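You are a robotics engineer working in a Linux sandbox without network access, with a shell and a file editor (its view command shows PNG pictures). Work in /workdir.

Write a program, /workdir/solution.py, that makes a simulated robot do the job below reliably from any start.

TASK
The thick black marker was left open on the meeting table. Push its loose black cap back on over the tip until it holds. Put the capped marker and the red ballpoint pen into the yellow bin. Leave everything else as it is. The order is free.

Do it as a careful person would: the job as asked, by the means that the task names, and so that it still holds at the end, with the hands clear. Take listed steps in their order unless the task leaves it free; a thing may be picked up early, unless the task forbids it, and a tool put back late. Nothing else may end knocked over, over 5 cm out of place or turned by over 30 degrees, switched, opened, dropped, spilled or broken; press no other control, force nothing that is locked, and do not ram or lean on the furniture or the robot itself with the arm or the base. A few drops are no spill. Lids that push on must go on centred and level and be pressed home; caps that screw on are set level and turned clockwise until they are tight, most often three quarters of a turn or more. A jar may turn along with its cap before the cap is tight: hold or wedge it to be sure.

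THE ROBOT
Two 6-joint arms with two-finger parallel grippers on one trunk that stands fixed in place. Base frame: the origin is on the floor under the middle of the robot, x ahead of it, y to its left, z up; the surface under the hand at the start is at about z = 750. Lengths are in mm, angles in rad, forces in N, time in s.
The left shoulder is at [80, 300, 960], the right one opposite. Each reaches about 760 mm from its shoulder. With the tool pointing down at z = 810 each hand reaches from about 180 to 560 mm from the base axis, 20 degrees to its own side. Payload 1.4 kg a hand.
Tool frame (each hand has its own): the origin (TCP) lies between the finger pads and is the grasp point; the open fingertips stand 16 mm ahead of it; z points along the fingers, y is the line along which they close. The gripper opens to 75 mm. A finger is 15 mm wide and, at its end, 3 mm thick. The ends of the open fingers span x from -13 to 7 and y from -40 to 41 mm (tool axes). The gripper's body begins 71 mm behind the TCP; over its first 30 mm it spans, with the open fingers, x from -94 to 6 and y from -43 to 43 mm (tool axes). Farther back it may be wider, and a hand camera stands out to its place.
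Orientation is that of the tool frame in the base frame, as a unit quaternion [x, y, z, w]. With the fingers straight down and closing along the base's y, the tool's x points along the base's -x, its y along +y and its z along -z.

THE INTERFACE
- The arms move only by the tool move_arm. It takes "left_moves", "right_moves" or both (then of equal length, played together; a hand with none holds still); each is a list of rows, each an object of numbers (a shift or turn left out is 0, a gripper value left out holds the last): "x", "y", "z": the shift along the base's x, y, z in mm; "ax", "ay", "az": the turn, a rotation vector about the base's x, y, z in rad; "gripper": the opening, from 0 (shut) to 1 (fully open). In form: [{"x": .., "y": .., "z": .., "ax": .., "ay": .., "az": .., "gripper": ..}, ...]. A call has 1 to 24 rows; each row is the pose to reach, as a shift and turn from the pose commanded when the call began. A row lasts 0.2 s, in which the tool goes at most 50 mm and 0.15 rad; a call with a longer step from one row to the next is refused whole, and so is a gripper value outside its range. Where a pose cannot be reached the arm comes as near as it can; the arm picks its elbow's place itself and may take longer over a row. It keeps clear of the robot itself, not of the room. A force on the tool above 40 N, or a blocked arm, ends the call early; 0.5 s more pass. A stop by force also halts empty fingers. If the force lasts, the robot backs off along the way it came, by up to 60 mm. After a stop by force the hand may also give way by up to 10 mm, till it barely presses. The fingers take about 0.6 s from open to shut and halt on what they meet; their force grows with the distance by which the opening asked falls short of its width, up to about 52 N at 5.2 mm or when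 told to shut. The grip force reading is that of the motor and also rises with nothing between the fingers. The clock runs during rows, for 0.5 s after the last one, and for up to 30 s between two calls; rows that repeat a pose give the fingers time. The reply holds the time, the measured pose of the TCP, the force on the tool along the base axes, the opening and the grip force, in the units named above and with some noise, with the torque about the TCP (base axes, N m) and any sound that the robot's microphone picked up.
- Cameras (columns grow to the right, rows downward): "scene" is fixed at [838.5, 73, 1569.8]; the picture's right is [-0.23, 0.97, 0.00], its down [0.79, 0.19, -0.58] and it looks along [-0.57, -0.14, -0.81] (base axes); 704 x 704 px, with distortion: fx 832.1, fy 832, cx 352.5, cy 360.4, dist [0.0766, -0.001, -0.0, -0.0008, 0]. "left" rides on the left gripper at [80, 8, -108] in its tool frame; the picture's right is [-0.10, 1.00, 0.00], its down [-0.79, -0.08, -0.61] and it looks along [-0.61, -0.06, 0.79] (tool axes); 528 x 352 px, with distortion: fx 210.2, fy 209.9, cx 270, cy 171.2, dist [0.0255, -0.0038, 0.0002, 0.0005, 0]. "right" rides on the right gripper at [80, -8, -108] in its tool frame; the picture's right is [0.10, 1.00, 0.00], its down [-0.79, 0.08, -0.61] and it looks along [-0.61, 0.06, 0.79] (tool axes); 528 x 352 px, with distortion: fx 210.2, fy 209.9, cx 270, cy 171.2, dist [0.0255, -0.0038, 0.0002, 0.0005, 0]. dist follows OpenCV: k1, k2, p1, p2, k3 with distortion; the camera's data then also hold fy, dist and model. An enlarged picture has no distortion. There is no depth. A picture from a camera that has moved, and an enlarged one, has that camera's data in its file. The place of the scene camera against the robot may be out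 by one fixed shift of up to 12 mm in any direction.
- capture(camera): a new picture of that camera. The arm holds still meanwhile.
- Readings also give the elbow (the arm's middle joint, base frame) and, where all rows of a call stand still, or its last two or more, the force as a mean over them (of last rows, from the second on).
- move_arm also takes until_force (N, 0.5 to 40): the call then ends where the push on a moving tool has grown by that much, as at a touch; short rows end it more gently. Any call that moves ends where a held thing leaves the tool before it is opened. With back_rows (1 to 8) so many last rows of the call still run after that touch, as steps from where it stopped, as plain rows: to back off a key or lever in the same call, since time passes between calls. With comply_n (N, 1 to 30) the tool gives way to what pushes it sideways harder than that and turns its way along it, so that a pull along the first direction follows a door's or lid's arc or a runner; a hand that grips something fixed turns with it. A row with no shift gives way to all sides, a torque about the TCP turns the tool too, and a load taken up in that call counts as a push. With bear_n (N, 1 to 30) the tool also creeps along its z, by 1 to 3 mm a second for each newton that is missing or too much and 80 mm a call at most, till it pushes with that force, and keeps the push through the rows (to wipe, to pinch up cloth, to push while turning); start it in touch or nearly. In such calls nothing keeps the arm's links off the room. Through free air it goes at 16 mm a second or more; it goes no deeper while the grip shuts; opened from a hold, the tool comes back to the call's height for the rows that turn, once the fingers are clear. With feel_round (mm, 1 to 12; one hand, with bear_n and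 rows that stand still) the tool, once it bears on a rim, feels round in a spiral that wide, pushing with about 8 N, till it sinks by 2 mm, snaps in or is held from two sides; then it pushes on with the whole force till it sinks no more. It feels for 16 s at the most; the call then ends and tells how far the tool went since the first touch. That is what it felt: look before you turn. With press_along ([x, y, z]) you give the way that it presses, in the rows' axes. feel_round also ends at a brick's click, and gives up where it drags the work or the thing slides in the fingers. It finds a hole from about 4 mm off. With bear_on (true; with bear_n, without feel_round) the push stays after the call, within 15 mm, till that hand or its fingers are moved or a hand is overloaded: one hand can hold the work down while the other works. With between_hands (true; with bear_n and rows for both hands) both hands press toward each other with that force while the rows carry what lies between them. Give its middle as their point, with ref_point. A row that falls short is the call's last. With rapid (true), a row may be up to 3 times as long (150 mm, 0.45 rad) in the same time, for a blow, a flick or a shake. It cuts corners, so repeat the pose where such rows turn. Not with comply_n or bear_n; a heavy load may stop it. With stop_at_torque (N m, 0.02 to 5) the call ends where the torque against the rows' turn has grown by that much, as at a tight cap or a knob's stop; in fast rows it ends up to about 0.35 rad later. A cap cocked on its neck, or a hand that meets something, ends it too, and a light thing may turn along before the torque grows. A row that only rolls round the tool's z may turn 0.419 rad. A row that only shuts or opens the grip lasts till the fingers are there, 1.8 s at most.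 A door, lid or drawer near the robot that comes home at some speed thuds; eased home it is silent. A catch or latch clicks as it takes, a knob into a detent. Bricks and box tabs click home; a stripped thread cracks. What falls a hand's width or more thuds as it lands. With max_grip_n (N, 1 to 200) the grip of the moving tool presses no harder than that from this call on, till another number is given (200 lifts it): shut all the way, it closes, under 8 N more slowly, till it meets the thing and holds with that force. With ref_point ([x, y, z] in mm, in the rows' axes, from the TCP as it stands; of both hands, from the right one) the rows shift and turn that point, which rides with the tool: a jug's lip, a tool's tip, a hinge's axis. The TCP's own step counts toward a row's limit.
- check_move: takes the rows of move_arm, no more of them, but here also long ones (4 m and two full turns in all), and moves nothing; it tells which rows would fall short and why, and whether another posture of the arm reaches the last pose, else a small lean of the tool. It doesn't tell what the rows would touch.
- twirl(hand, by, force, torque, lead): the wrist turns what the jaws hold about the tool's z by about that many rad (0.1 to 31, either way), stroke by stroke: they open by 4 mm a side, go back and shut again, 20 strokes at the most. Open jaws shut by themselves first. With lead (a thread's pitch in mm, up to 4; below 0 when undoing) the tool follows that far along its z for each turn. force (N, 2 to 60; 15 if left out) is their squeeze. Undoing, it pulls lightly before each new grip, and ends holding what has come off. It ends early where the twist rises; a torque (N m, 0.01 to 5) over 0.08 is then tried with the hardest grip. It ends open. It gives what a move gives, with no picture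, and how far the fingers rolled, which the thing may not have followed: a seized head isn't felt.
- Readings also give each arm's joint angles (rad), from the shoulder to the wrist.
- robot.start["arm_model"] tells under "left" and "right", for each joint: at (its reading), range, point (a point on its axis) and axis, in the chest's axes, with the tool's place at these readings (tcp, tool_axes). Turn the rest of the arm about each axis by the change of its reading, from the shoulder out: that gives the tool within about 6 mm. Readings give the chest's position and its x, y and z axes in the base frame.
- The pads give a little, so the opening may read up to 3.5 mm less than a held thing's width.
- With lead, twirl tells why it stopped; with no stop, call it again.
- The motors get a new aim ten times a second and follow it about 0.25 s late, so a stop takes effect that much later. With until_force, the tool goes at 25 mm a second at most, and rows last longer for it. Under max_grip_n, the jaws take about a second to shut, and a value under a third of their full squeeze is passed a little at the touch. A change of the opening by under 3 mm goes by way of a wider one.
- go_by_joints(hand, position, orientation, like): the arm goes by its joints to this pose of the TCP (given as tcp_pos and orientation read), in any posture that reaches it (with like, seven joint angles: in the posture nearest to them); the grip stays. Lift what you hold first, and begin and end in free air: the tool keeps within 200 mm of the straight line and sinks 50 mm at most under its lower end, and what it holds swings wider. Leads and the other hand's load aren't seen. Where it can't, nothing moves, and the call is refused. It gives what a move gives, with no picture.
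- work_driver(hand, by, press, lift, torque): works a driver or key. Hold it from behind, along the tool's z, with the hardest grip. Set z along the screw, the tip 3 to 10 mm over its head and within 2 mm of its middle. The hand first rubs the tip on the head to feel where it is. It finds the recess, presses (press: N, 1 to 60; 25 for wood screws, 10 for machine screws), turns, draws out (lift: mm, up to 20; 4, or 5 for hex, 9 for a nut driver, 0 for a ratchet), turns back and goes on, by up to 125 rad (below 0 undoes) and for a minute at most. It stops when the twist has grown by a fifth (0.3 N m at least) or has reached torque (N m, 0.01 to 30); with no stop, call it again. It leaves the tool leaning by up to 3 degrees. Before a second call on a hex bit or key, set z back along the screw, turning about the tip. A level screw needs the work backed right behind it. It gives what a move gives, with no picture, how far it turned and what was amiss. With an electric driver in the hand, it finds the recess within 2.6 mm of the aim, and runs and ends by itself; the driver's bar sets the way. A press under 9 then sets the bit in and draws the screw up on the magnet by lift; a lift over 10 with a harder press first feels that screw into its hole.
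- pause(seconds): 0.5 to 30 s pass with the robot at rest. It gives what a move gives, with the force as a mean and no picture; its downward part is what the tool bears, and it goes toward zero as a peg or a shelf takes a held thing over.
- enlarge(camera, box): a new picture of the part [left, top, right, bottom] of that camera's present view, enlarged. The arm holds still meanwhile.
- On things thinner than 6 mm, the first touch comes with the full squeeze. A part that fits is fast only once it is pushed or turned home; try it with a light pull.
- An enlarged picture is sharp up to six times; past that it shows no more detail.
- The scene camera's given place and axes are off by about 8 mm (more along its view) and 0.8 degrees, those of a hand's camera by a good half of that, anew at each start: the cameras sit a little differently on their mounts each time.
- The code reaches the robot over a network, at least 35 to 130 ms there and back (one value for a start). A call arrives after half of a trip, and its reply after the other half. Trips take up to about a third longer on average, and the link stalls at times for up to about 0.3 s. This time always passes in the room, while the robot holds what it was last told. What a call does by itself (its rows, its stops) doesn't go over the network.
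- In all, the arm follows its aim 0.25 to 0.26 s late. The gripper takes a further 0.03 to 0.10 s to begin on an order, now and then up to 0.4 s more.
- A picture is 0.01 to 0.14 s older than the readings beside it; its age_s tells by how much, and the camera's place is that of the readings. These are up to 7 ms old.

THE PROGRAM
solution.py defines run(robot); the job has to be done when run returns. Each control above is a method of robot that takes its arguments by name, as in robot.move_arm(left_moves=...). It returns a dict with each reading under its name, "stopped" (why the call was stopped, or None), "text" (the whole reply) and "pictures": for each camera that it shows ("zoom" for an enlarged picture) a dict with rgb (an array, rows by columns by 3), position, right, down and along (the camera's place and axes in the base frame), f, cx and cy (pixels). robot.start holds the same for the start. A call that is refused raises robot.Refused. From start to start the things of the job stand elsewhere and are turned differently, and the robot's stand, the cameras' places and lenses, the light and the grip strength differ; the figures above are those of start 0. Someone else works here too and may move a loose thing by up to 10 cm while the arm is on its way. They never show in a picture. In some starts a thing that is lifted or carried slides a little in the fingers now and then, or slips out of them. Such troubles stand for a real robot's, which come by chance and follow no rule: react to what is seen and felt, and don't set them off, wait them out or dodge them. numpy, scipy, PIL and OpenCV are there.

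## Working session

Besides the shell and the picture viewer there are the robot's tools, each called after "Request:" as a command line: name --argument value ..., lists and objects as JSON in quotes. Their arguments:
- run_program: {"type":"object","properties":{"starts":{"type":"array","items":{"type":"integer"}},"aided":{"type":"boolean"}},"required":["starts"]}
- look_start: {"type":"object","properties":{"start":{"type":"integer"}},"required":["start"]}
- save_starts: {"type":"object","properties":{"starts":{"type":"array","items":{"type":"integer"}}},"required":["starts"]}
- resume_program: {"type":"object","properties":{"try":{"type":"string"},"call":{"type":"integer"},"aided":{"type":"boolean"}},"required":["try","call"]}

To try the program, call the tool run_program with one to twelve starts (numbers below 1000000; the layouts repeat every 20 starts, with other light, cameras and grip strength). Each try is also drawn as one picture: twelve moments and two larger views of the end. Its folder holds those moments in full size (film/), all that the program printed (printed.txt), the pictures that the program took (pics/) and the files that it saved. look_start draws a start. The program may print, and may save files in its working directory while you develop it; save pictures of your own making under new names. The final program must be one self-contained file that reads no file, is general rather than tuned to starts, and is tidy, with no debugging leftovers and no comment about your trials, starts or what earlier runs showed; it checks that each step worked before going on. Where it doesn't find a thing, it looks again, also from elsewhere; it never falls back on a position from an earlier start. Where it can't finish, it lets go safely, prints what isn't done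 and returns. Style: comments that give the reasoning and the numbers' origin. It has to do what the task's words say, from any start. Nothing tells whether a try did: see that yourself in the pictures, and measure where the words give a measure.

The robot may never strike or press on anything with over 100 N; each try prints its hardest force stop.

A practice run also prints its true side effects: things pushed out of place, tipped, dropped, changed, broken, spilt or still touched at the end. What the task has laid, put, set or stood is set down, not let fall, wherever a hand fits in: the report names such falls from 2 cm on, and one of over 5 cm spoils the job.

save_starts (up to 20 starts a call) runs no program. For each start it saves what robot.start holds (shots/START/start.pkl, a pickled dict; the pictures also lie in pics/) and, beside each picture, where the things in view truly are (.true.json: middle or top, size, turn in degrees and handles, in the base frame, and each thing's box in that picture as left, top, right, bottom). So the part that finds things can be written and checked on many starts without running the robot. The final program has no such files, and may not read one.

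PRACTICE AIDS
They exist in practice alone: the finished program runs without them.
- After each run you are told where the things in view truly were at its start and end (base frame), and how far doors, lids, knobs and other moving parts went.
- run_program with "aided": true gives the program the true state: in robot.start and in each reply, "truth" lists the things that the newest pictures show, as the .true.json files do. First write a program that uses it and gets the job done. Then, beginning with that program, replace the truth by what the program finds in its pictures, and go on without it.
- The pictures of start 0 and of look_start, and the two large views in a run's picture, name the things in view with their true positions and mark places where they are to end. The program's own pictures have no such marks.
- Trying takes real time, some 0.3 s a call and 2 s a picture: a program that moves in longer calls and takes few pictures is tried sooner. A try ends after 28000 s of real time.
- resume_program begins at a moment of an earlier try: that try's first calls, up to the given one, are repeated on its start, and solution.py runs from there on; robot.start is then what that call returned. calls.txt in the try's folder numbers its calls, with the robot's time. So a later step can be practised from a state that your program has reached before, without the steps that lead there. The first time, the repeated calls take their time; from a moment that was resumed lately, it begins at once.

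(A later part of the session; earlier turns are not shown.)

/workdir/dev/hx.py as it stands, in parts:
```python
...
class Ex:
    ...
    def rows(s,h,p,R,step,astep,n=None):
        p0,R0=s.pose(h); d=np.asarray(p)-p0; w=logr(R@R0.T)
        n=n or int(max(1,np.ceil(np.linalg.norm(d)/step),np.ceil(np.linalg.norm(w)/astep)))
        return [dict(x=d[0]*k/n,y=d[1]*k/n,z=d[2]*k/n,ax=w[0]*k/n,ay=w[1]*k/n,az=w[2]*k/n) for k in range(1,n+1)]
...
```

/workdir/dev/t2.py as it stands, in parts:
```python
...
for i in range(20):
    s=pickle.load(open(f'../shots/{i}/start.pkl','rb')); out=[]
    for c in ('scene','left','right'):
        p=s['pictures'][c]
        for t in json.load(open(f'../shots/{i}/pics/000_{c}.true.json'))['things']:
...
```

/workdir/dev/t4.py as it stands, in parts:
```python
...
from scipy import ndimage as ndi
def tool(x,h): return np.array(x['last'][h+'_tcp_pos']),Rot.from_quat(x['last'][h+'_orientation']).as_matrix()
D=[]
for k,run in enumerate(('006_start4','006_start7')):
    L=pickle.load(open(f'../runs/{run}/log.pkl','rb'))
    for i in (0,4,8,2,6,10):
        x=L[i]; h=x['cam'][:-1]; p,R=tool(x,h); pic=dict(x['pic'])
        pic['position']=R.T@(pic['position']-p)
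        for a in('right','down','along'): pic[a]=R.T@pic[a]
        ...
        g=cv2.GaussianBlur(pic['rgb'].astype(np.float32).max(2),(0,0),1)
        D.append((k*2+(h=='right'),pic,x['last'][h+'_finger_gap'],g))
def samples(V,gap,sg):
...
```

View /workdir/pics/a.png

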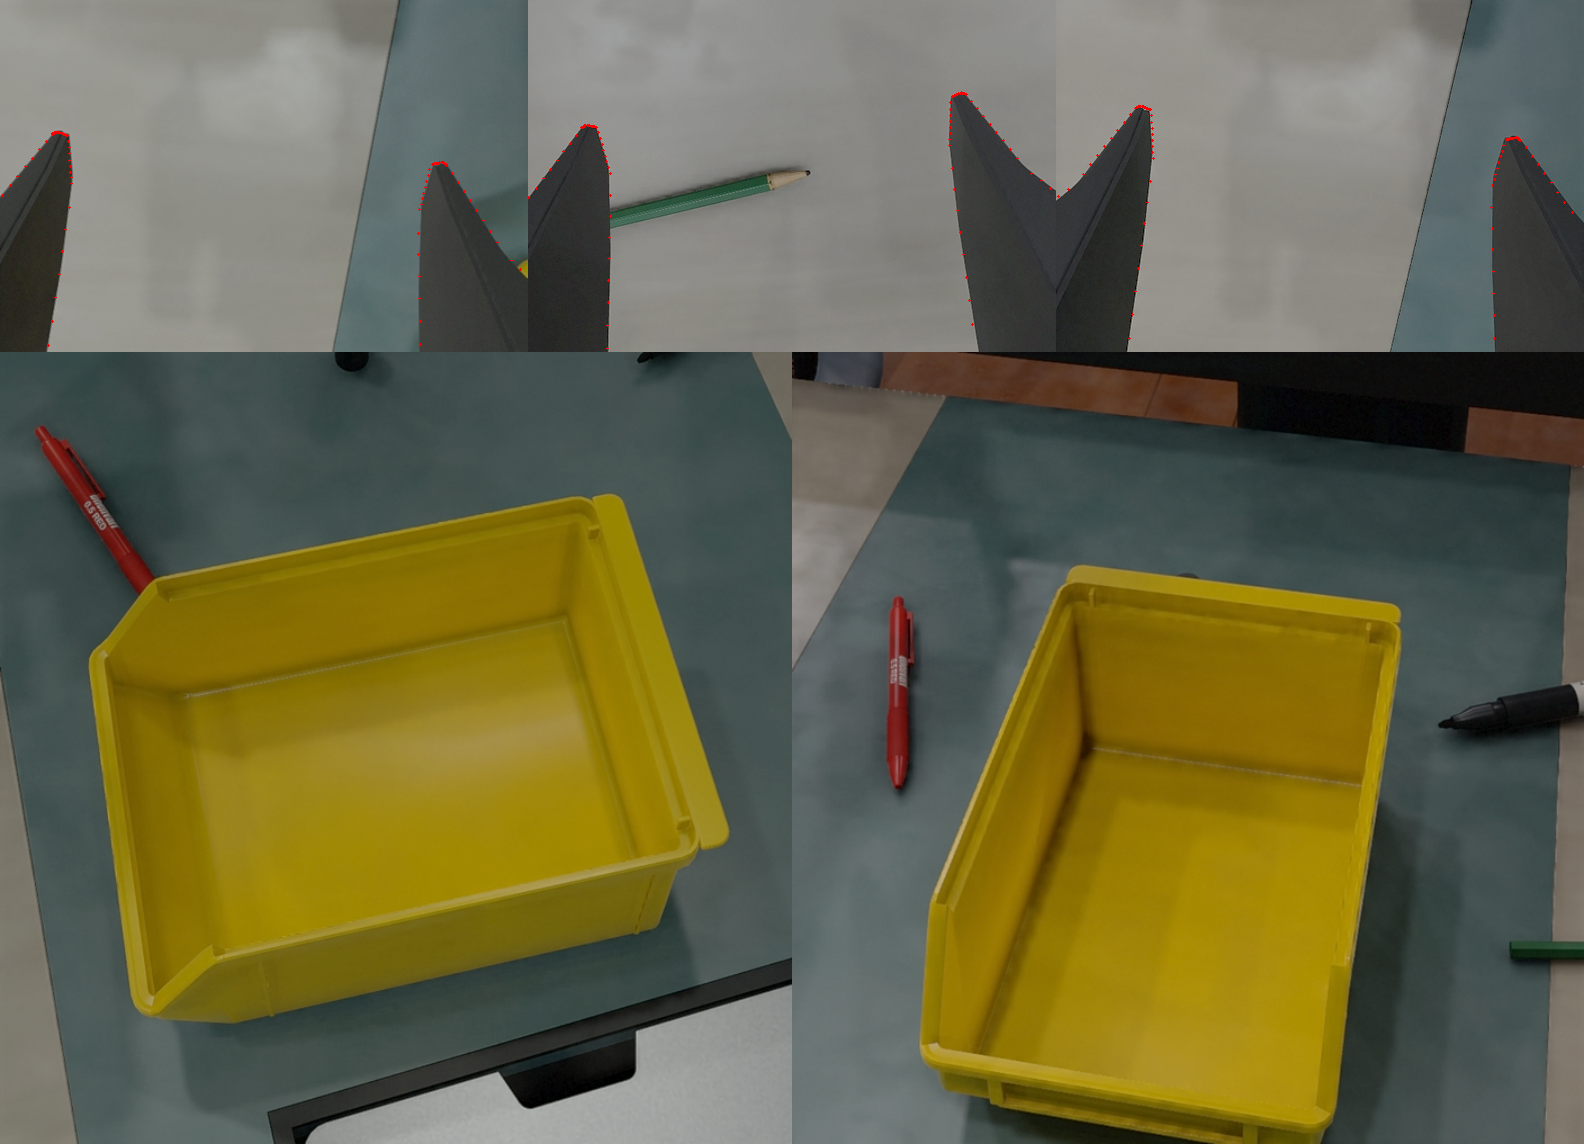

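```bash
cd /workdir; mkdir -p src
cat > src/10_geometry.py <<'EOF'
import itertools

import cv2
import numpy as np
from scipy.spatial.transform import Rotation

X, Y, Z = np.eye(3)
rad = np.radians
TABLE = 750.0  # height of the table top, as given


# ---------------------------------------------------------------- geometry

def unit(v):
    v = np.asarray(v, float)
    return v / np.maximum(np.linalg.norm(v, axis=-1, keepdims=True), 1e-9)


def turn(w):
    """The rotation matrix of a rotation vector."""
    return cv2.Rodrigues(np.asarray(w, float).reshape(3, 1))[0]


def turn_vector(R):
    return Rotation.from_matrix(R).as_rotvec()


def turn_onto(a, b):
    """The smallest rotation that takes direction a onto direction b."""
    return turn(unit(np.cross(a, b)) * np.arctan2(np.linalg.norm(np.cross(a, b)), np.dot(a, b)))


def level(heading):
    return np.array([np.cos(heading), np.sin(heading), 0.0])


def heading_of(v):
    return float(np.arctan2(v[1], v[0]))


def wrap(angle):
    return (angle + np.pi) % (2 * np.pi) - np.pi


def across(v, axis):
    """The part of v that is square to the unit vector axis."""
    return v - axis * np.dot(v, axis)


def lattice(*axes):
    return np.array(list(itertools.product(*axes)), float)


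def box(xs, ys, zs):
    return lattice(xs, ys, zs)


def span(half, step):
    n = int(round(half / step))
    return np.arange(-n, n + 1) * step


class Pose:
    """A rigid placement. Calling it maps points; a * b chains two."""

    def __init__(self, p=(0, 0, 0), R=None):
        self.p = np.array(p, float)
        self.R = np.eye(3) if R is None else np.array(R, float)

    def __call__(self, points):
        return np.asarray(points, float) @ self.R.T + self.p

    def __mul__(self, other):
        return Pose(self(other.p), self.R @ other.R)

    def inverse(self):
        return Pose(-self.R.T @ self.p, self.R.T)

    def shifted(self, d):
        return Pose(self.p + d, self.R)

    def turned(self, R, about):
        return Pose(about + R @ (self.p - about), R @ self.R)

    def toward(self, other, share):
        w = turn_vector(other.R @ self.R.T)
        return Pose(self.p + share * (other.p - self.p), turn(share * w) @ self.R)

    def off(self, other):
        """Distance (mm) and angle (rad) to another pose."""
        return np.linalg.norm(other.p - self.p), np.linalg.norm(turn_vector(other.R @ self.R.T))

    @property
    def axis(self):
        """Pens, marker and cap have their length along their own x."""
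        return self.R[:, 0]


def pose_along(p, axis, side):
    """A pose with its x along axis and its y as near to side as can be."""
    x = unit(axis)
    y = unit(across(np.asarray(side, float), x))
    return Pose(p, np.column_stack([x, y, np.cross(x, y)]))
EOF
cat > src/20_shapes.py <<'EOF'


# ---------------------------------------------------------------- shapes
# Sizes (mm) are measured in enlarged pictures. Each shape is a list of convex parts.

def lathe(*profile):
    """The corners of a round convex part along x, from (x, radius) pairs."""
    a = np.arange(24) * np.pi / 12
    return np.vstack([np.column_stack([np.full(24, x), r * np.cos(a), r * np.sin(a)]) for x, r in profile])


class Shape:
    def __init__(self, colour, parts, blank=(), rings=(), ends=(0, 0), radius=0.0):
        self.colour = colour  # what sets it off from the table
        self.parts = list(parts)
        self.blank = list(blank)  # parts whose own outline cannot be relied on
        self.rings = rings  # (x, way to the bright side) of the label's borders
        self.ends, self.radius = ends, radius


# Marker: x runs from the butt (-68) to the nib (68); the barrel ends in a shoulder at x = 32.5.
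SHOULDER, NIB = 32.5, 68.0
BARREL = [lathe((-68, 7.6), (-67, 8.5), (-49.5, 8.5)), lathe((-7.5, 8.5), (SHOULDER, 8.5))]
LABEL = dict(blank=[lathe((-49.5, 8.5), (-7.5, 8.5))], rings=((-49.5, 1), (-7.5, -1)))
POINT = [lathe((SHOULDER, 7.1), (46.5, 7.1), (56, 4.0)), lathe((56, 4.0), (60, 3.5)),
         lathe((60, 2.5), (64, 2.3), (NIB, 0.9))]
MARKER = Shape("black", BARREL + POINT, ends=(-68, NIB), radius=8.5, **LABEL)
# Cap: x runs from the closed end (-21) to the mouth (21); its clip lies on its +y side.
MOUTH = 21.0
CAP_BODY = lathe((-21, 7.6), (-19, 8.5), (-16, 9), (MOUTH, 9))
CAP_CLIP = box((-13, 16.5), (10.7, 11.9), (-2, 2))
CAP = Shape("black", [CAP_BODY], ends=(-21, MOUTH), radius=9.0)
CAP_WITH_CLIP = Shape("black", [CAP_BODY, CAP_CLIP], ends=CAP.ends, radius=9.0)
# Seated, the cap's mouth rests on the shoulder.
CAPPED = Shape("black", BARREL + [CAP_BODY * [-1, 1, 1] + (SHOULDER + MOUTH) * X],
               ends=(-68, SHOULDER + 2 * MOUTH), radius=8.5, **LABEL)
# Pen: x runs from the button to the tip.
PEN = Shape("red", [lathe((-65, 4.6), (46, 5.2), (65, 1.8)), lathe((-73, 2.8), (-65, 2.8))],
            ends=(-73, 65), radius=5.0)
# Bin: x runs toward its low front, z up from the table.
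BIN = Shape("yellow", [box((-101, 80), (-72, 72), (0, 100)), box((-119, 80), (-80, 80), (104, 110)),
                       np.vstack([box((80,), (-72, 72), (0,)), box((80,), (-80, 80), (110,)),
                                  box((119,), (-80, 80), (62, 68))])])

# The hand, in tool axes. A finger's y is counted outward from its pad.
FINGER_EDGE = np.array([[4.8, 16.1, -29.9], [5.1, 7.8, -10.4], [5.3, 3.0, 15.8], [5.9, 1.8, 16.0],
                        [4.5, 0, 16.9], [-8.1, 0, 15.8], [-31.8, 0, -18.6]])  # as its own camera sees it
FINGER = [np.vstack([FINGER_EDGE[1:6], [[-9, 3, 16], [5, 0, -10.4], [-26, 0, -10.4], [-26, 4, -10.4]]]),
          np.array([[5, 0, -10.4], [5.1, 7.8, -10.4], [-26, 0, -10.4], [-26, 4, -10.4], [5, 0, -71],
                    [5, 30, -60], [5, 30, -71], [-70, 0, -50], [-94, 0, -62], [-94, 12, -71]])]
PALM = [box((-94, 7), (-46, 46), (-92, -62)), box((-100, -12), (-34, 34), (-230, -92))]
CAMERA_AT = {"left": np.array([80, 8, -108.0]), "right": np.array([80, -8, -108.0])}
CAMERA_AXES = {"left": [[-0.0995, 0.995, 0], [-0.7880, -0.0788, -0.6106], [-0.6076, -0.0608, 0.7919]],
               "right": [[0.0995, 0.995, 0], [-0.7880, 0.0788, -0.6106], [-0.6076, 0.0608, 0.7919]]}


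def finger_points(points, gap, side):
    return (points + Y * gap / 2) * [1, side, 1]


def hand_parts(gap):
    return [finger_points(part, gap, side) for part in FINGER for side in (-1, 1)] + PALM
EOF
cat > src/30_vision.py <<'EOF'


# ---------------------------------------------------------------- pictures

def sample(image, uv):
    """Bilinear values of a picture at any array of pixel places."""
    flat = uv.reshape(-1, 2).astype(np.float32)
    flat = np.pad(flat, ((0, -len(flat) % 1024), (0, 0))).reshape(-1, 1024, 2)
    out = cv2.remap(image, flat, None, cv2.INTER_LINEAR, borderMode=cv2.BORDER_REPLICATE)
    count = uv.size // 2
    return out.reshape(flat.shape[0] * 1024, -1)[:count].reshape(uv.shape[:-1] + (-1,))


class View:
    """A picture with its camera. The camera's pose may be off by a turn about pivot."""

    def __init__(self, picture, position=None, axes=None, pivot=None):
        self.rgb = np.asarray(picture["rgb"], np.float32)
        self.position = np.array(picture["position"] if position is None else position, float)
        self.axes = np.array([picture[k] for k in ("right", "down", "along")] if axes is None else axes, float)
        self.f = np.array([picture["f"], picture.get("fy", picture["f"])], float)
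        self.centre = np.array([picture["cx"], picture["cy"]], float)
        self.k = np.array(picture.get("dist", (0, 0))[:2], float)
        self.pivot = self.position if pivot is None else pivot
        self.free = np.ones(self.rgb.shape[:2], np.uint8)  # pixels that nothing known hides
        self.free[[0, 1, -2, -1]] = self.free[:, [0, 1, -2, -1]] = 0
        self.layers = {}

    def depth(self, points):
        return (points - self.position) @ self.axes[2]

    def project(self, points):
        q = (np.asarray(points, float) - self.position) @ self.axes.T
        xy = q[..., :2] / np.maximum(q[..., 2:], 5.0)
        r2 = np.minimum((xy ** 2).sum(-1, keepdims=True), 3.0)  # the lens model ends outside the picture
        return self.centre + self.f * xy * (1 + self.k[0] * r2 + self.k[1] * r2 ** 2)

    def rays(self, uv):
        xy = seen = (np.asarray(uv, float) - self.centre) / self.f
        for _ in range(5):
            r2 = (xy ** 2).sum(-1, keepdims=True)
            xy = seen / (1 + self.k[0] * r2 + self.k[1] * r2 ** 2)
        return unit(xy @ self.axes[:2] + self.axes[2])

    def on_plane(self, uv, z):
        d = self.rays(uv)
        return self.position + d * (z - self.position[2]) / np.minimum(d[..., 2:], -1e-3)

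    def scale(self, point):
        """Pixels per mm at a point."""
        return self.f[0] / max(self.depth(point), 30.0)

    def hide(self, parts, margin):
        """Leave out the pixels that these convex parts cover, and margin mm round them."""
        for part in parts:
            if self.depth(part).max() > 20:
                hull = cv2.convexHull(np.clip(self.project(part), -8000, 8000).astype(np.int32))
                cv2.fillConvexPoly(self.free, hull, 0)
                cv2.polylines(self.free, [hull], True, 0, int(2 * margin * self.scale(part.mean(0))) + 1)

    def shows(self, uv):
        h, w = self.free.shape
        return self.free[np.clip(np.rint(uv[..., 1]), 0, h - 1).astype(int),
                         np.clip(np.rint(uv[..., 0]), 0, w - 1).astype(int)] > 0

    def layer(self, colour, blur):
        """Ratios and logarithms of the colours, which the light changes little."""
        key = colour, max(0.5, round(blur * 2) / 2)
        if key not in self.layers:
            r, g, b = cv2.split(cv2.GaussianBlur(self.rgb, (0, 0), key[1]))
            if colour == "black":  # brightness, and two hues for where the black plastic shines
                image = cv2.merge([np.log(np.maximum(np.maximum(r, g), b) + 8),
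                                   1.5 * np.log((g + 20) / (r + 20)), 0.7 * np.log((b + 20) / (g + 20))])
            elif colour == "red":  # the brown floor has more green than blue, the pen has not
                image = 2 * (r - np.maximum(g, b) - 1.5 * np.maximum(g - b, 0)) / (r + g + b + 20)
                image = np.maximum(image, 0)
            else:
                image = np.maximum(3 * (np.minimum(r, 1.3 * g) - b) / (r + g + b + 20) - 0.3, 0)
            self.layers[key] = image
        return self.layers[key]

    def contrast(self, colour, inside, outside, blur):
        """How much the pairs of pixels look like a thing of that colour before something else."""
        image = self.layer(colour, blur)
        d = sample(image, outside) - sample(image, inside)
        if colour != "black":
            return np.maximum(-d[..., 0], 0)
        brighter = np.maximum(d[..., 0], -0.25 * d[..., 0])
        return np.sqrt(brighter ** 2 + d[..., 1] ** 2 + d[..., 2] ** 2)

    def edge(self, colour, uv, normal, reach):
        return self.contrast(colour, uv - reach * normal, uv + reach * normal, reach / 1.5)


def outline(view, shape, pose, spacing):
    """Points (own axes) about spacing mm apart on a shape's outline, and their outward normals in the picture."""
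    parts = shape.parts + shape.blank
    pixels = [view.project(pose(part)) for part in parts]
    hulls = [cv2.convexHull(uv.astype(np.float32), returnPoints=False).ravel() for uv in pixels]
    sides = []
    for uv, hull in zip(pixels, hulls):
        d = np.roll(uv[hull], -1, axis=0) - uv[hull]
        sides.append((uv[hull], unit(np.column_stack([d[:, 1], -d[:, 0]])), np.linalg.norm(d, axis=1)))
    step = spacing * view.scale(pose.p)
    points, normals = [], []
    for i, part in enumerate(shape.parts):
        corners, (_, normal, length) = part[hulls[i]], sides[i]
        run = np.r_[0, np.cumsum(length)]
        at = np.arange(step / 2, run[-1], max(step, run[-1] / 400))
        k = np.minimum(np.searchsorted(run, at) - 1, len(length) - 1)
        share = ((at - run[k]) / np.maximum(length[k], 1e-9))[:, None]
        P = corners[k] + share * (np.roll(corners, -1, axis=0)[k] - corners[k])
        probe = view.project(pose(P)) + 0.3 * step * normal[k]
        keep = view.depth(pose(P)) > 20
        for j, (start, n, _) in enumerate(sides):
            if j != i:
                keep &= (probe @ n.T - (start * n).sum(1)).max(1) > 0
        points.append(P[keep])
        normals.append(normal[k][keep])
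    facing = pose.inverse()(view.position)
    for x, way in shape.rings:
        a = np.arctan2(facing[2], facing[1]) + span(0.7, spacing / shape.radius / 2)
        P = np.column_stack([np.full(len(a), x), shape.radius * np.cos(a), shape.radius * np.sin(a)])
        points.append(P)
        normals.append(unit(view.project(pose(P + way * X)) - view.project(pose(P))))
    return np.vstack(points), np.vstack(normals)


class Fit:
    """A shape laid over a picture: score is the mean strength of its outline (0 to 1), seen the share in view."""

    def __init__(self, values, pose, score, seen):
        self.values, self.pose, self.score, self.seen = values, pose, score, seen


def fit(view, colour, trace, place, start, sigma, shifts, coarse, tries=3):
    """Find the values for which an outline lies best on the picture's edges.

    place(values) gives the pose and trace(pose) the outline; sigma tells how far each value may stray
    from start. The shifts from start are tried first, with edges blurred to coarse mm. The best few are
    then drawn to the nearest edges by least squares, searching ever closer round the outline.
    """
    start, sigma = np.array(start, float), np.array(sigma, float)
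    nudge = np.minimum(sigma, 1.0) * 1e-2
    scale = view.scale(place(start).p)
    fine = max(1.3, 0.12 * coarse * scale)

    def slopes(values, points):
        here = place(values)(points)
        return here, np.array([(place(values + d)(points) - here) / d.sum() for d in np.diag(nudge)])

    def rate(uv, normals, reach):
        shown = view.shows(uv)
        strength = np.tanh(view.edge(colour, uv, normals, reach) / 0.35) * shown
        return strength.sum(-1) / np.maximum(shown.sum(-1), 1), shown.mean(-1)

    points, normals = trace(place(start))
    if len(points) < 8:
        return None
    few = slice(None, None, max(1, len(points) // 90))
    here, slope = slopes(start, points[few])
    score, seen = rate(view.project(here + np.tensordot(shifts, slope, 1)), normals[few], max(1.3, coarse * scale))
    # What is hidden counts as a weak edge, so that a sliver in view cannot win.
    merit = score * seen + 0.3 * (1 - seen) - 0.01 * ((shifts / sigma) ** 2).sum(1)
    best, best_merit = None, -np.inf
    for _ in range(tries):
        top = merit.argmax()
        if merit[top] == -np.inf:
            break
        values = start + shifts[top]
        merit[np.abs(np.tensordot(shifts - shifts[top], slope[:, ::6], 1)).max((1, 2)) < 2.5 * coarse] = -np.inf
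        for search in np.array([1.5, 1.0, 0.7, 0.5, 0.35, 0.25]) * coarse * scale + 1.0:
            points, normals = trace(place(values))
            here, lean = slopes(values, points)
            uv = view.project(here)
            along = np.linspace(-search, search, 17)
            strength = view.edge(colour, uv[:, None] + along[:, None] * normals[:, None], normals[:, None],
                                 max(fine, search / 4))
            peak = np.clip((strength * np.exp(-0.35 * (along / search) ** 2)).argmax(1), 1, 15)
            a, b, c = (strength[np.arange(len(uv)), peak + d] for d in (-1, 0, 1))
            miss = along[peak] + np.clip((c - a) / np.maximum(4 * b - 2 * a - 2 * c, 1e-6), -1, 1) * search / 8
            trust = np.tanh(b / 0.35) ** 2 * view.shows(uv)
            J = ((view.project(here + lean * nudge[:, None, None]) - uv) * normals).sum(-1).T / nudge
            change = np.zeros(len(start))
            for _ in range(4):
                # Neighbouring points err alike, so each counts as if it were some pixels unsure.
                weight = trust / (1 + ((miss - J @ change) / (0.35 * search)) ** 2) ** 2 / (1.5 * fine) ** 2
                change = np.linalg.solve((J.T * weight) @ J + np.diag(sigma ** -2),
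                                         J.T @ (weight * miss) - (values - start) / sigma ** 2)
            values = values + change
        pose = place(values)
        points, normals = trace(pose)
        score, seen = rate(view.project(pose(points)), normals, 1.5 * fine)
        total = score * seen + 0.3 * (1 - seen) - 0.01 * (((values - start) / sigma) ** 2).sum()
        if total > best_merit:
            best, best_merit = Fit(values, pose, float(score), float(seen)), total
    return best


def fit_camera_shift(view, gap):
    """How far the fingers lie from where a hand's camera (view in tool axes) expects them."""
    points, ahead = [], []
    for side in (-1, 1):
        corners = finger_points(FINGER_EDGE, gap, side)[::side]
        for a, b in zip(corners[:-1], corners[1:]):
            for share in np.linspace(0.1, 0.9, 8):
                points.append(a + share * (b - a))
                ahead.append(points[-1] + 0.01 * (b - a))
    points, ahead = np.array(points), np.array(ahead)

    def trace(pose):
        d = view.project(pose(ahead)) - view.project(pose(points))
        return points, unit(np.column_stack([-d[:, 1], d[:, 0]]))

    # The mounts are given as off by about 4.5 mm; the search spans more than twice that.
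    shifts = lattice(span(10, 1), span(10, 1), span(12, 3)) @ view.axes
    return fit(view, "black", trace, Pose, np.zeros(3), [6, 6, 6], shifts, 1.2)
EOF
cat > dev/build.sh <<'EOF'
cd /workdir; cat src/*.py > dev/sol.py
EOF
cat > dev/dv.py <<'EOF'
from sol import *
import pickle,glob,json
def G(im,gm=0.55): return np.ascontiguousarray((255*(np.asarray(im)/255.)**gm).astype(np.uint8))
def draw(im,view,shape,pose,col=(255,0,0),sp=1.5):
    P,n=outline(view,shape,pose,sp); uv=view.project(pose(P))
    for u,ok in zip(uv,view.shows(uv)):
        if abs(u).max()<5000: cv2.circle(im,(int(round(u[0])),int(round(u[1]))),0 if im.shape[1]<600 and view.scale(pose.p)<3 else 1,col if ok else (0,0,255),-1)
def save(ims,cols,w=None,out='/workdir/pics/a.png'):
    w=w or ims[0].shape[1]; ims=[cv2.resize(i,(w,int(i.shape[0]*w/i.shape[1])),interpolation=cv2.INTER_AREA) for i in ims]; rows=[]
    for k in range(0,len(ims),cols):
        r=ims[k:k+cols]; h=max(i.shape[0] for i in r); R=np.zeros((h,w*cols,3),np.uint8)
        for j,i in enumerate(r): R[:i.shape[0],j*w:(j+1)*w]=i
        rows.append(R)
    cv2.imwrite(out,np.vstack(rows)[...,::-1])
def loadpic(f):
    p=json.load(open(f[:-4]+'.json')); p['rgb']=cv2.imread(f)[...,::-1]; return p
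def toolpose(pic,h):
    A=np.array([pic[k] for k in ('right','down','along')]); R=Rotation.from_matrix(A.T@np.array(CAMERA_AXES[h])).as_matrix()
    return Pose(np.array(pic['position'])-R@CAMERA_AT[h],R)
EOF
cat > dev/t5.py <<'EOF'
from dv import *
import time
S=[];A={'left':[],'right':[]}
for i in range(20):
    s=pickle.load(open(f'../shots/{i}/start.pkl','rb'))
    for h in('left','right'):
        p=s['pictures'][h]; R=Rotation.from_quat(s[h+'_orientation']).as_matrix()
        A[h].append(np.r_[(np.array([p[k] for k in ('right','down','along')])@R).ravel(),R.T@(p['position']-np.array(s[h+'_tcp_pos']))])
        t=time.time(); f=fit_camera_shift(View(p,CAMERA_AT[h],CAMERA_AXES[h]),s[h+'_finger_gap']); S.append(np.r_[f.values,f.score])
print(np.array(S).mean(0).round(2),np.array(S).std(0).round(2),np.array(S).min(0).round(2),np.array(S).max(0).round(2),time.time()-t)
for h in A: print(np.mean(A[h],0).round(4),np.std(A[h],0).round(4))
print(S[8].round(1),S[9].round(1),S[14].round(1),S[15].round(1))
# shapes: rectified side views
ims=[]
def rect(view,pose,x0,x1,hw,k=10):
    w=unit(np.cross(pose.axis,pose.p-view.position)); xs=np.arange(x0,x1,1/k); ws=np.arange(-hw,hw,1/k)
    P=pose.p+xs[None,:,None]*pose.axis+ws[:,None,None]*w
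    im=G(sample(view.rgb,view.project(P)),0.5)
    for x in range(int(np.ceil(x0/5))*5,int(x1),5):
        u=int((x-x0)*k); cv2.line(im,(u,0),(u,8 if x%10 else 16),(255,255,0),1)
        if x%10==0: cv2.putText(im,str(x),(u-10,30),0,0.45,(255,255,0))
    return im,lambda P:np.c_[((P-pose.p)@pose.axis-x0)*k,((P-pose.p)@w+hw)*k],w
for f,shape,c,hd in (('002_start0/pics/002_zoom.png',MARKER,[369,152,758.5],-67),('002_start0/pics/003_zoom.png',PEN,[424,-187,755],20)):
    v=View(loadpic('../runs/'+f)); place=lambda q:Pose(q[:3],turn(Z*q[3]))
    r=fit(v,shape.colour,lambda p:outline(v,shape,p,1.5),place,c+[rad(hd)],[50,50,3,.3],lattice(span(24,2),span(24,2),[0],span(.1,.05)),2)
    print(r.values[:3],np.degrees(r.values[3]),r.score)
    im,m,w=rect(v,r.pose,-78,72,14)
    for part in shape.parts+shape.blank:
        for x,rr in {(round(q[0],2),round(np.hypot(q[1],q[2]),2)) for q in part}:
            for sg in(-1,1): cv2.circle(im,tuple(m((r.pose.p+x*r.pose.axis+sg*rr*w)[None])[0].round().astype(int)),2,(0,255,0),-1)
    ims.append(im)
save(ims,1)
EOF
sh dev/build.sh; cd dev; python3 t5.py
```

```text
[ 0.37 -0.51 -0.99  0.98] [3.05 2.38 4.61 0.01] [ -4.47  -7.83 -12.45   0.94] [8.17 4.59 7.22 0.99] 0.09196019172668457
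[-9.81000e-02  9.95200e-01  1.00000e-04 -7.87000e-01 -7.76000e-02
 -6.12000e-01 -6.09000e-01 -6.02000e-02  7.90900e-01  7.97365e+01
  7.80910e+00 -1.08269e+02] [1.200e-03 1.000e-04 1.300e-03 7.000e-04 1.200e-03 9.000e-04 1.000e-03
 1.300e-03 7.000e-04 3.582e-01 5.130e-01 1.113e-01]
[ 9.740000e-02  9.952000e-01  2.000000e-04 -7.869000e-01  7.710000e-02
 -6.123000e-01 -6.094000e-01  5.950000e-02  7.907000e-01  8.010020e+01
 -7.811800e+00 -1.079142e+02] [1.100e-03 1.000e-04 1.200e-03 7.000e-04 1.300e-03 8.000e-04 8.000e-04
 1.100e-03 6.000e-04 8.322e-01 7.597e-01 3.357e-01]
[0.3 1.3 2.  1. ] [-3.4 -2.7 -5.8  1. ] [ 1.9 -4.   1.7  1. ] [-0.4  1.7 -0.8  1. ]
[365.84913651 165.4278195  760.06306745] -65.34552703960618 0.7750293860274754
[ 417.97729449 -169.3335152   755.31998423] 19.173503175196988 0.8734275321283284
```

View /workdir/pics/a.png

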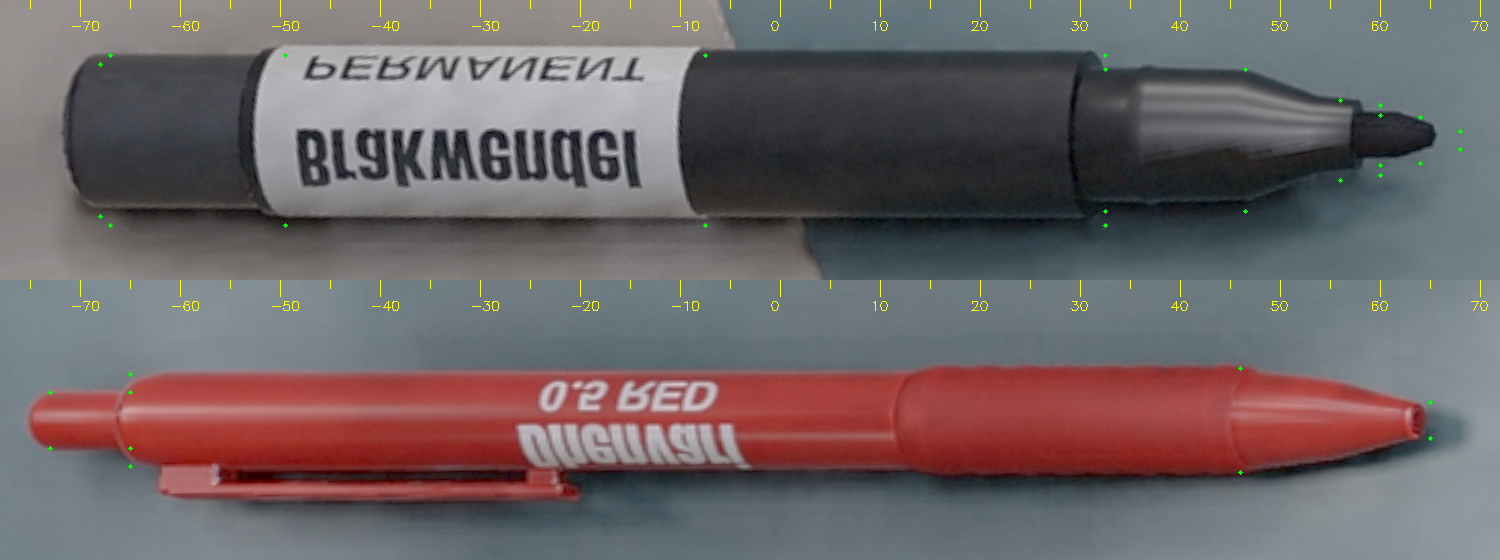

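```bash
cd /workdir; python3 - <<'EOF'
import re
s=open('src/20_shapes.py').read()
a=s.index('# Marker: x runs'); b=s.index('MARKER = ')
s=s[:a]+'''# Marker: x runs from the butt (-68) to the nib (68); the barrel ends in a shoulder at x = 33.
SHOULDER, NIB = 33.0, 68.0
BARREL = [lathe((-68, 7.0), (-67, 7.7), (-50.5, 7.7)), lathe((-5.9, 8.4), (SHOULDER, 8.4))]
LABEL = dict(blank=[lathe((-50.5, 8.4), (-5.9, 8.4))], rings=((-48.8, 1), (-5.9, -1)))
POINT = [lathe((SHOULDER, 6.6), (47.5, 6.6), (56, 3.7)), lathe((56, 3.7), (60, 3.3)),
         lathe((60, 2.4), (63.5, 2.4), (NIB, 1.0))]
'''+s[b:]
s=s.replace('radius=8.5','radius=8.4')
s=s.replace('''lathe((-65, 4.6), (46, 5.2), (65, 1.8)), lathe((-73, 2.8), (-65, 2.8))],
            ends=(-73, 65)''','''lathe((-65, 4.6), (13, 5.0), (47, 5.2), (65, 1.8)), lathe((-74, 2.8), (-65, 2.8))],
            ends=(-74, 65)''')
a=s.index('CAMERA_AXES = '); b=s.index('\n\n\ndef finger_points')
s=s[:a]+'''CAMERA_AXES = {"left": [[-0.0978, 0.9952, 0], [-0.7870, -0.0773, -0.6121], [-0.6092, -0.0599, 0.7908]],
               "right": [[0.0978, 0.9952, 0], [-0.7870, 0.0773, -0.6121], [-0.6092, 0.0599, 0.7908]]}'''+s[b:]
open('src/20_shapes.py','w').write(s)
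EOF
cat > dev/t6.py <<'EOF'
from dv import *
from scipy.optimize import least_squares
D=[]
def add(p,t):
    v=View(p); m=(v.layer('yellow',0.7)>0.45).astype(np.uint8)
    c=max(cv2.findContours(m,cv2.RETR_EXTERNAL,cv2.CHAIN_APPROX_NONE)[0],key=len)[:,0].astype(float)
    c=c[(c.min(1)>3)&(c.max(1)<700)]; c=c[::max(1,len(c)//150)]
    D.append((v,c,Pose([*t['centre'][:2],750],turn(Z*rad(t['yaw'])))))
for i in range(20):
    s=pickle.load(open(f'../shots/{i}/start.pkl','rb'))
    add(s['pictures']['scene'],[t for t in json.load(open(f'../shots/{i}/pics/000_scene.true.json'))['things'] if t['name']=='parts bin'][0])
def parts(q):
    xb,xf,w0,w1,wr,xl,wl,xr,zf,zf2,zr,xfr,xb2=q
    return [np.vstack([box((xb,xf),(-w0,w0),(0,)),box((xb,xr),(-w1,w1),(zr,)),box((xfr-4,),(-w1,w1),(zf2,))]),
            box((xb2,xr),(-wr,wr),(zr,110)),box((xl,xb2),(-wl,wl),(107,110)),
            np.vstack([box((xr,),(-wr,wr),(zr,110)),box((xfr,),(-wr,wr),(zf2,zf))])]
q0=np.array([-99,82,72,75,80,-119,77,80,68,60,102,119,-104.])
def sd(v,c,P):
    out=[]
    for p in P:
        uv=v.project(p); h=uv[cv2.convexHull(uv.astype(np.float32),returnPoints=False).ravel()]
        d=np.roll(h,-1,0)-h; n=unit(np.c_[d[:,1],-d[:,0]]); out.append((c@n.T-(h*n).sum(1)).max(1))
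    return np.min(out,0)+0.5
def r1(k,q,e):
    v,c,T=D[k]; E=Pose(e[:3],np.eye(3))*Pose().turned(turn(e[3:]/100),v.position)
    return np.r_[sd(v,c,[(E*T)(p) for p in parts(q)]),e[:3]/5,e[3:]/0.9]
E=np.zeros((20,6)); q=q0.copy()
for k in range(20): E[k]=least_squares(lambda e:r1(k,q,e),E[k],loss='soft_l1').x
from scipy.sparse import lil_matrix
n=[len(r1(k,q,E[k])) for k in range(20)]; Sp=lil_matrix((sum(n)+13,133)); Sp[:,:13]=1
for k in range(20): Sp[sum(n[:k]):sum(n[:k+1]),13+6*k:19+6*k]=1
W=np.array([.1]*13); W[[4,5,11]]=2
r=least_squares(lambda x:np.r_[np.concatenate([r1(k,x[:13],x[13+6*k:19+6*k]) for k in range(20)]),(x[:13]-q0)*W],np.r_[q,E.ravel()],loss='soft_l1',jac_sparsity=Sp,max_nfev=40)
print(dict(zip('xb,xf,w0,w1,wr,xl,wl,xr,zf,zf2,zr,xfr,xb2'.split(','),r.x[:13].round(1).tolist())),np.median(abs(r.fun)),np.percentile(abs(r.fun),95))
E=r.x[13:].reshape(20,6); print(E.std(0).round(1))
# table edge and robot plate, from hand-picked pixels of the start 0 picture
v=D[0][0]; e=E[0]; Ei=(Pose(e[:3])*Pose().turned(turn(e[3:]/100),v.position)).inverse()
print('edge',Ei(v.on_plane(np.array([[250,268],[553,322.]]),750)).round())
for z in(860,880,893): print(z,Ei(v.on_plane(np.array([[100,190],[704,280],[160,85],[228,166.]]),z)).round().tolist())
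print('low',Ei(v.on_plane(np.array([[104,228],[704,318.]]),830)).round().tolist())
L=pickle.load(open(f'../runs/006_start4/log.pkl','rb')); v=View(L[12]['pic']); e=E[4]; T=(Pose(e[:3])*Pose().turned(turn(e[3:]/100),v.position)*D[4][2]).inverse()
print('floor',T(v.on_plane(np.array([[183,345],[567,268],[637,505]])*704/792,753)).round())
print('inner rim',T(v.on_plane(np.array([[165,245],[585,165],[690,490],[218,593]])*704/792,858)).round())
EOF
sh dev/build.sh; cd dev; python3 t6.py
```

```text
{'xb': -101.4, 'xf': 90.1, 'w0': 74.1, 'w1': 75.8, 'wr': 80.2, 'xl': -119.8, 'wl': 78.4, 'xr': 79.1, 'zf': 52.9, 'zf2': 47.4, 'zr': 97.0, 'xfr': 119.8, 'xb2': -106.7} 0.46838002134028545 2.893285447107018
[12.2 11.9  8.2  1.3  1.2  0.8]
edge [[ 166. -246.  764.]
 [ 162.  150.  762.]]
860 [[180.0, -419.0, 875.0], [155.0, 294.0, 872.0], [-30.0, -424.0, 874.0], [101.0, -283.0, 874.0]]
880 [[199.0, -406.0, 895.0], [175.0, 288.0, 892.0], [-5.0, -410.0, 894.0], [122.0, -273.0, 894.0]]
893 [[211.0, -397.0, 909.0], [187.0, 284.0, 905.0], [11.0, -401.0, 907.0], [135.0, -267.0, 907.0]]
low [[213.0, -408.0, 846.0], [184.0, 304.0, 842.0]]
floor [[  82.  -73.    3.]
 [-102.  -72.    3.]
 [-102.   45.    3.]]
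inner rim [[  80.  -72.  108.]
 [-102.  -70.  108.]
 [-104.   76.  108.]
 [  81.   76.  107.]]
```

```bash
cd /workdir; python3 - <<'EOF'
s=open('src/20_shapes.py').read()
a=s.index('BIN = Shape'); b=s.index('\n\n# The hand, in tool')
s=s[:a]+'''BIN = Shape("yellow", [
    np.vstack([box((-101, 90), (-74, 74), (0,)), box((-101, 79), (-76, 76), (97,)), box((116,), (-76, 76), (47,))]),
    box((-107, 79), (-80, 80), (97, 110)), box((-120, -107), (-78, 78), (107, 110)),
    np.vstack([box((79,), (-80, 80), (97, 110)), box((120,), (-80, 80), (47, 53))])])'''+s[b:]
open('src/20_shapes.py','w').write(s)
EOF
cat > dev/t7.py <<'EOF'
from dv import *
from scipy.optimize import least_squares
A=[]
for i,uv in ((0,[[100,190],[704,280]]),(1,[[588,150],[126,258]]),(2,[[80,241],[704,281]]),(3,[[261,201],[666,408]])):
    v=View(pickle.load(open(f'../shots/{i}/start.pkl','rb'))['pictures']['scene']); print(i,[v.on_plane(np.array(uv,float),z).round().tolist() for z in (860,900)])
ims=[]
for run in('006_start4','006_start7'):
  L=pickle.load(open(f'../runs/{run}/log.pkl','rb'))
  cal={h:fit_camera_shift(View(L[i]['pic'],CAMERA_AT[h],CAMERA_AXES[h]),L[i]['last'][h+'_finger_gap']).values for h,i in(('left',0),('right',2))}
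  for k in [3]+list(range(14,22))+[1]+list(range(22,28)):
    x=L[k]; h=x['cam']; T=toolpose(x['pic'],h); v=View(x['pic'],T(CAMERA_AT[h]-cal[h]),None,T.p)
    v.hide([T(p) for p in hand_parts(x['last'][h+'_finger_gap'])],3)
    b=[t for t in x['truth'] if t['name']=='parts bin']
    objs=[(MARKER,Pose([369,152,758.4],turn(Z*rad(-66)))),(PEN,Pose([424,-187,755],turn(Z*rad(19.5)))),(CAP,pose_along([349.5,-50,771],-Z,X))]
    if b: objs.append((BIN,Pose([*b[0]['centre'][:2],750],turn(Z*rad(b[0]['yaw'])))))
    im=G(x['pic']['rgb']); P3=[];UV=[];N=[];nm=''
    for sh,P in objs:
        place=lambda q:P.turned(turn(q[3:6]),P.p).shifted(q[:3])
        f=fit(v,sh.colour,lambda p:outline(v,sh,p,5 if sh is BIN else 2),place,np.zeros(6),[20,20,10,.06,.06,.08],lattice(span(24,3),span(24,3),[0],[0],[0],span(.08,.08)),4)
        if f and f.score>.6 and f.seen>.3:
            draw(im,v,sh,f.pose,sp=3); pts,n=outline(v,sh,f.pose,6 if sh is BIN else 3); uv=v.project(f.pose(pts)); ok=v.shows(uv)
            P3.append(P(pts)[ok]); UV.append(uv[ok]); N.append(n[ok]); nm+='mpcb'[[o[0] for o in objs].index(sh)]
    ims.append(im)
    if len(nm)<2: print(run,k,nm); continue
    P3,UV,N=map(np.vstack,(P3,UV,N))
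    res=lambda e:np.r_[((v.project(Pose().turned(turn(e[3:]),T.p).shifted(e[:3])(P3))-UV)*N).sum(1),e[:3]/5]
    r=least_squares(res,np.zeros(6),loss='soft_l1'); e=-r.x
    print(run[-1],k,h,nm,'pos',e[:3].round(0),'rot base',np.degrees(e[3:]).round(1),'tool',np.degrees(T.R.T@e[3:]).round(1),'q',np.round(x['last'][h+'_joint angles'],1)[[0,5,6]],round(np.median(abs(r.fun)),2),b and b[0]['centre'][0])
save(ims[1:7]+ims[10:16],4,400)
EOF
sh dev/build.sh; cd dev; python3 t7.py
```

```text
0 [[[163.0, -404.0, 860.0], [143.0, 310.0, 860.0]], [[201.0, -377.0, 900.0], [182.0, 296.0, 900.0]]]
1 [[[159.0, 418.0, 860.0], [142.0, -293.0, 860.0]], [[195.0, 384.0, 900.0], [180.0, -288.0, 900.0]]]
2 [[[138.0, -414.0, 860.0], [141.0, 277.0, 860.0]], [[198.0, -386.0, 900.0], [200.0, 258.0, 900.0]]]
3 [[[165.0, -433.0, 860.0], [132.0, 274.0, 860.0]], [[197.0, -400.0, 900.0], [165.0, 280.0, 900.0]]]
4 3 right pcb pos [-4.  4.  4.] rot base [-0.7  1.1 -1.9] tool [0.8 1.1 1.9] q [-0.   1.6 -0. ] 0.24 591.0
4 14 right mpcb pos [-3. -5. -1.] rot base [-0.9  1.7 -1.5] tool [1.2 1.7 1.3] q [0.5 1.7 0.5] 0.2 591.0
4 15 right mpcb pos [-0. -7. -2.] rot base [-0.8  1.3 -1.4] tool [0.9 1.3 1.4] q [0.5 1.6 0.5] 0.19 591.0
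4 16 right mpcb pos [ 0. -5. -1.] rot base [-2.   1.2 -1.3] tool [0.9 2.1 1.3] q [0.7 1.6 0.1] 0.34 591.0
4 17 right pcb pos [-5. -3. -1.] rot base [-1.   0.9 -1.9] tool [-0.5  1.2  1.9] q [ 0.5  1.6 -0.7] 0.38 591.0
4 18 right mpc pos [ -6. -10.  -4.] rot base [-0.1 -0.8 -1.4] tool [0.8 0.1 1.4] q [ 0.7  1.6 -0.9] 0.12 591.0
4 19 right pcb pos [-0. -8.  2.] rot base [ 0.2  2.9 -0.5] tool [1.8 2.4 0.5] q [0.5 1.6 1.2] 0.18 591.0
4 20 right mpc pos [-1. -9. -4.] rot base [-1.   1.1 -0.6] tool [1.2 1.1 0.1] q [0.8 1.9 0.7] 0.24 591.0
4 21 right mpc pos [-2. -1.  2.] rot base [-0.7  0.9 -1.2] tool [0.3 1.1 1.2] q [ 0.3  1.6 -0.1] 0.24 591.0
4 1 left mb pos [0. 3. 5.] rot base [ 1.4 -0.5  1.3] tool [-1.4 -0.5 -1.3] q [ 0.   1.6 -0. ] 0.49 591.0
4 22 left mpcb pos [-4. -2.  7.] rot base [ 2.  -2.1  2. ] tool [-2.3 -2.1 -1.6] q [0.4 1.6 0.4] 0.22 591.0
4 23 left mpc pos [6. 0. 2.] rot base [1.2 0.1 1. ] tool [-0.9  0.8 -1. ] q [ 0.6  1.6 -0. ] 0.04 591.0
006_start4 24 m
006_start4 25 m
006_start4 26 m
006_start4 27 m
7 3 right pc pos [-2.  2.  4.] rot base [-2.9  1.8  0.3] tool [ 2.9  1.8 -0.3] q [-0.   1.6 -0. ] 0.05 542.0
7 14 right mpcb pos [-2. -8. -1.] rot base [-3.1  0.9 -0.4] tool [ 3.1  0.9 -0.2] q [0.5 1.7 0.5] 0.31 542.0
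7 15 right mpb pos [ 7. -9. -2.] rot base [-2.7  1.9  0.5] tool [ 2.7  1.9 -0.7] q [0.5 1.6 0.5] 0.38 542.0
7 16 right mpcb pos [ 4. -8.  1.] rot base [-3.6  0.4  0.1] tool [ 2.7  2.4 -0.1] q [0.7 1.6 0.1] 0.21 542.0
7 17 right mpcb pos [-0. -5.  5.] rot base [-4.1  1.5 -0.2] tool [0.  4.3 0.2] q [ 0.5  1.6 -0.7] 0.45 542.0
7 18 right mpcb pos [  2. -13.   1.] rot base [-3.2  0.5 -0.2] tool [-0.5  3.2  0.2] q [ 0.7  1.6 -0.9] 0.51 542.0
7 19 right pc pos [  2. -11.   1.] rot base [-1.5  1.1  1.5] tool [ 1.8 -0.1 -1.5] q [0.5 1.6 1.2] 0.02 542.0
7 20 right mpcb pos [  4. -11.  -2.] rot base [-2.9  1.2 -0.1] tool [ 2.7  1.2 -1.2] q [0.8 1.9 0.7] 0.36 542.0
7 21 right mpc pos [ 1. -3.  3.] rot base [-2.9  1.4  0.7] tool [ 2.2  2.3 -0.7] q [ 0.3  1.6 -0.1] 0.3 542.0
7 1 left mb pos [1. 4. 3.] rot base [-1.1 -0.6 -1.5] tool [ 1.1 -0.6  1.5] q [-0.   1.6 -0. ] 0.27 542.0
7 22 left mpcb pos [-4. -2.  6.] rot base [-0.  -0.8 -1.1] tool [ 0.2 -0.8  1. ] q [0.4 1.6 0.4] 0.29 542.0
7 23 left mpc pos [-1. -1.  2.] rot base [-0.6 -0.5 -1.3] tool [ 0.3 -0.7  1.2] q [ 0.6  1.6 -0. ] 0.12 542.0
7 24 left mb pos [-2. -4.  4.] rot base [-0.  -1.2 -1.2] tool [-1.1 -0.4  1.2] q [ 0.5  1.6 -0.7] 0.35 542.0
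7 25 left mb pos [-4. -1.  2.] rot base [-1.5 -0.8 -1.7] tool [1.6 0.6 1.7] q [0.3 1.6 1.2] 0.21 542.0
006_start7 26 m
7 27 left mb pos [-1. -2.  2.] rot base [ 1.1 -1.7 -0.8] tool [-2.   0.3  0.8] q [ 0.5  1.6 -0.6] 0.42 542.0
```

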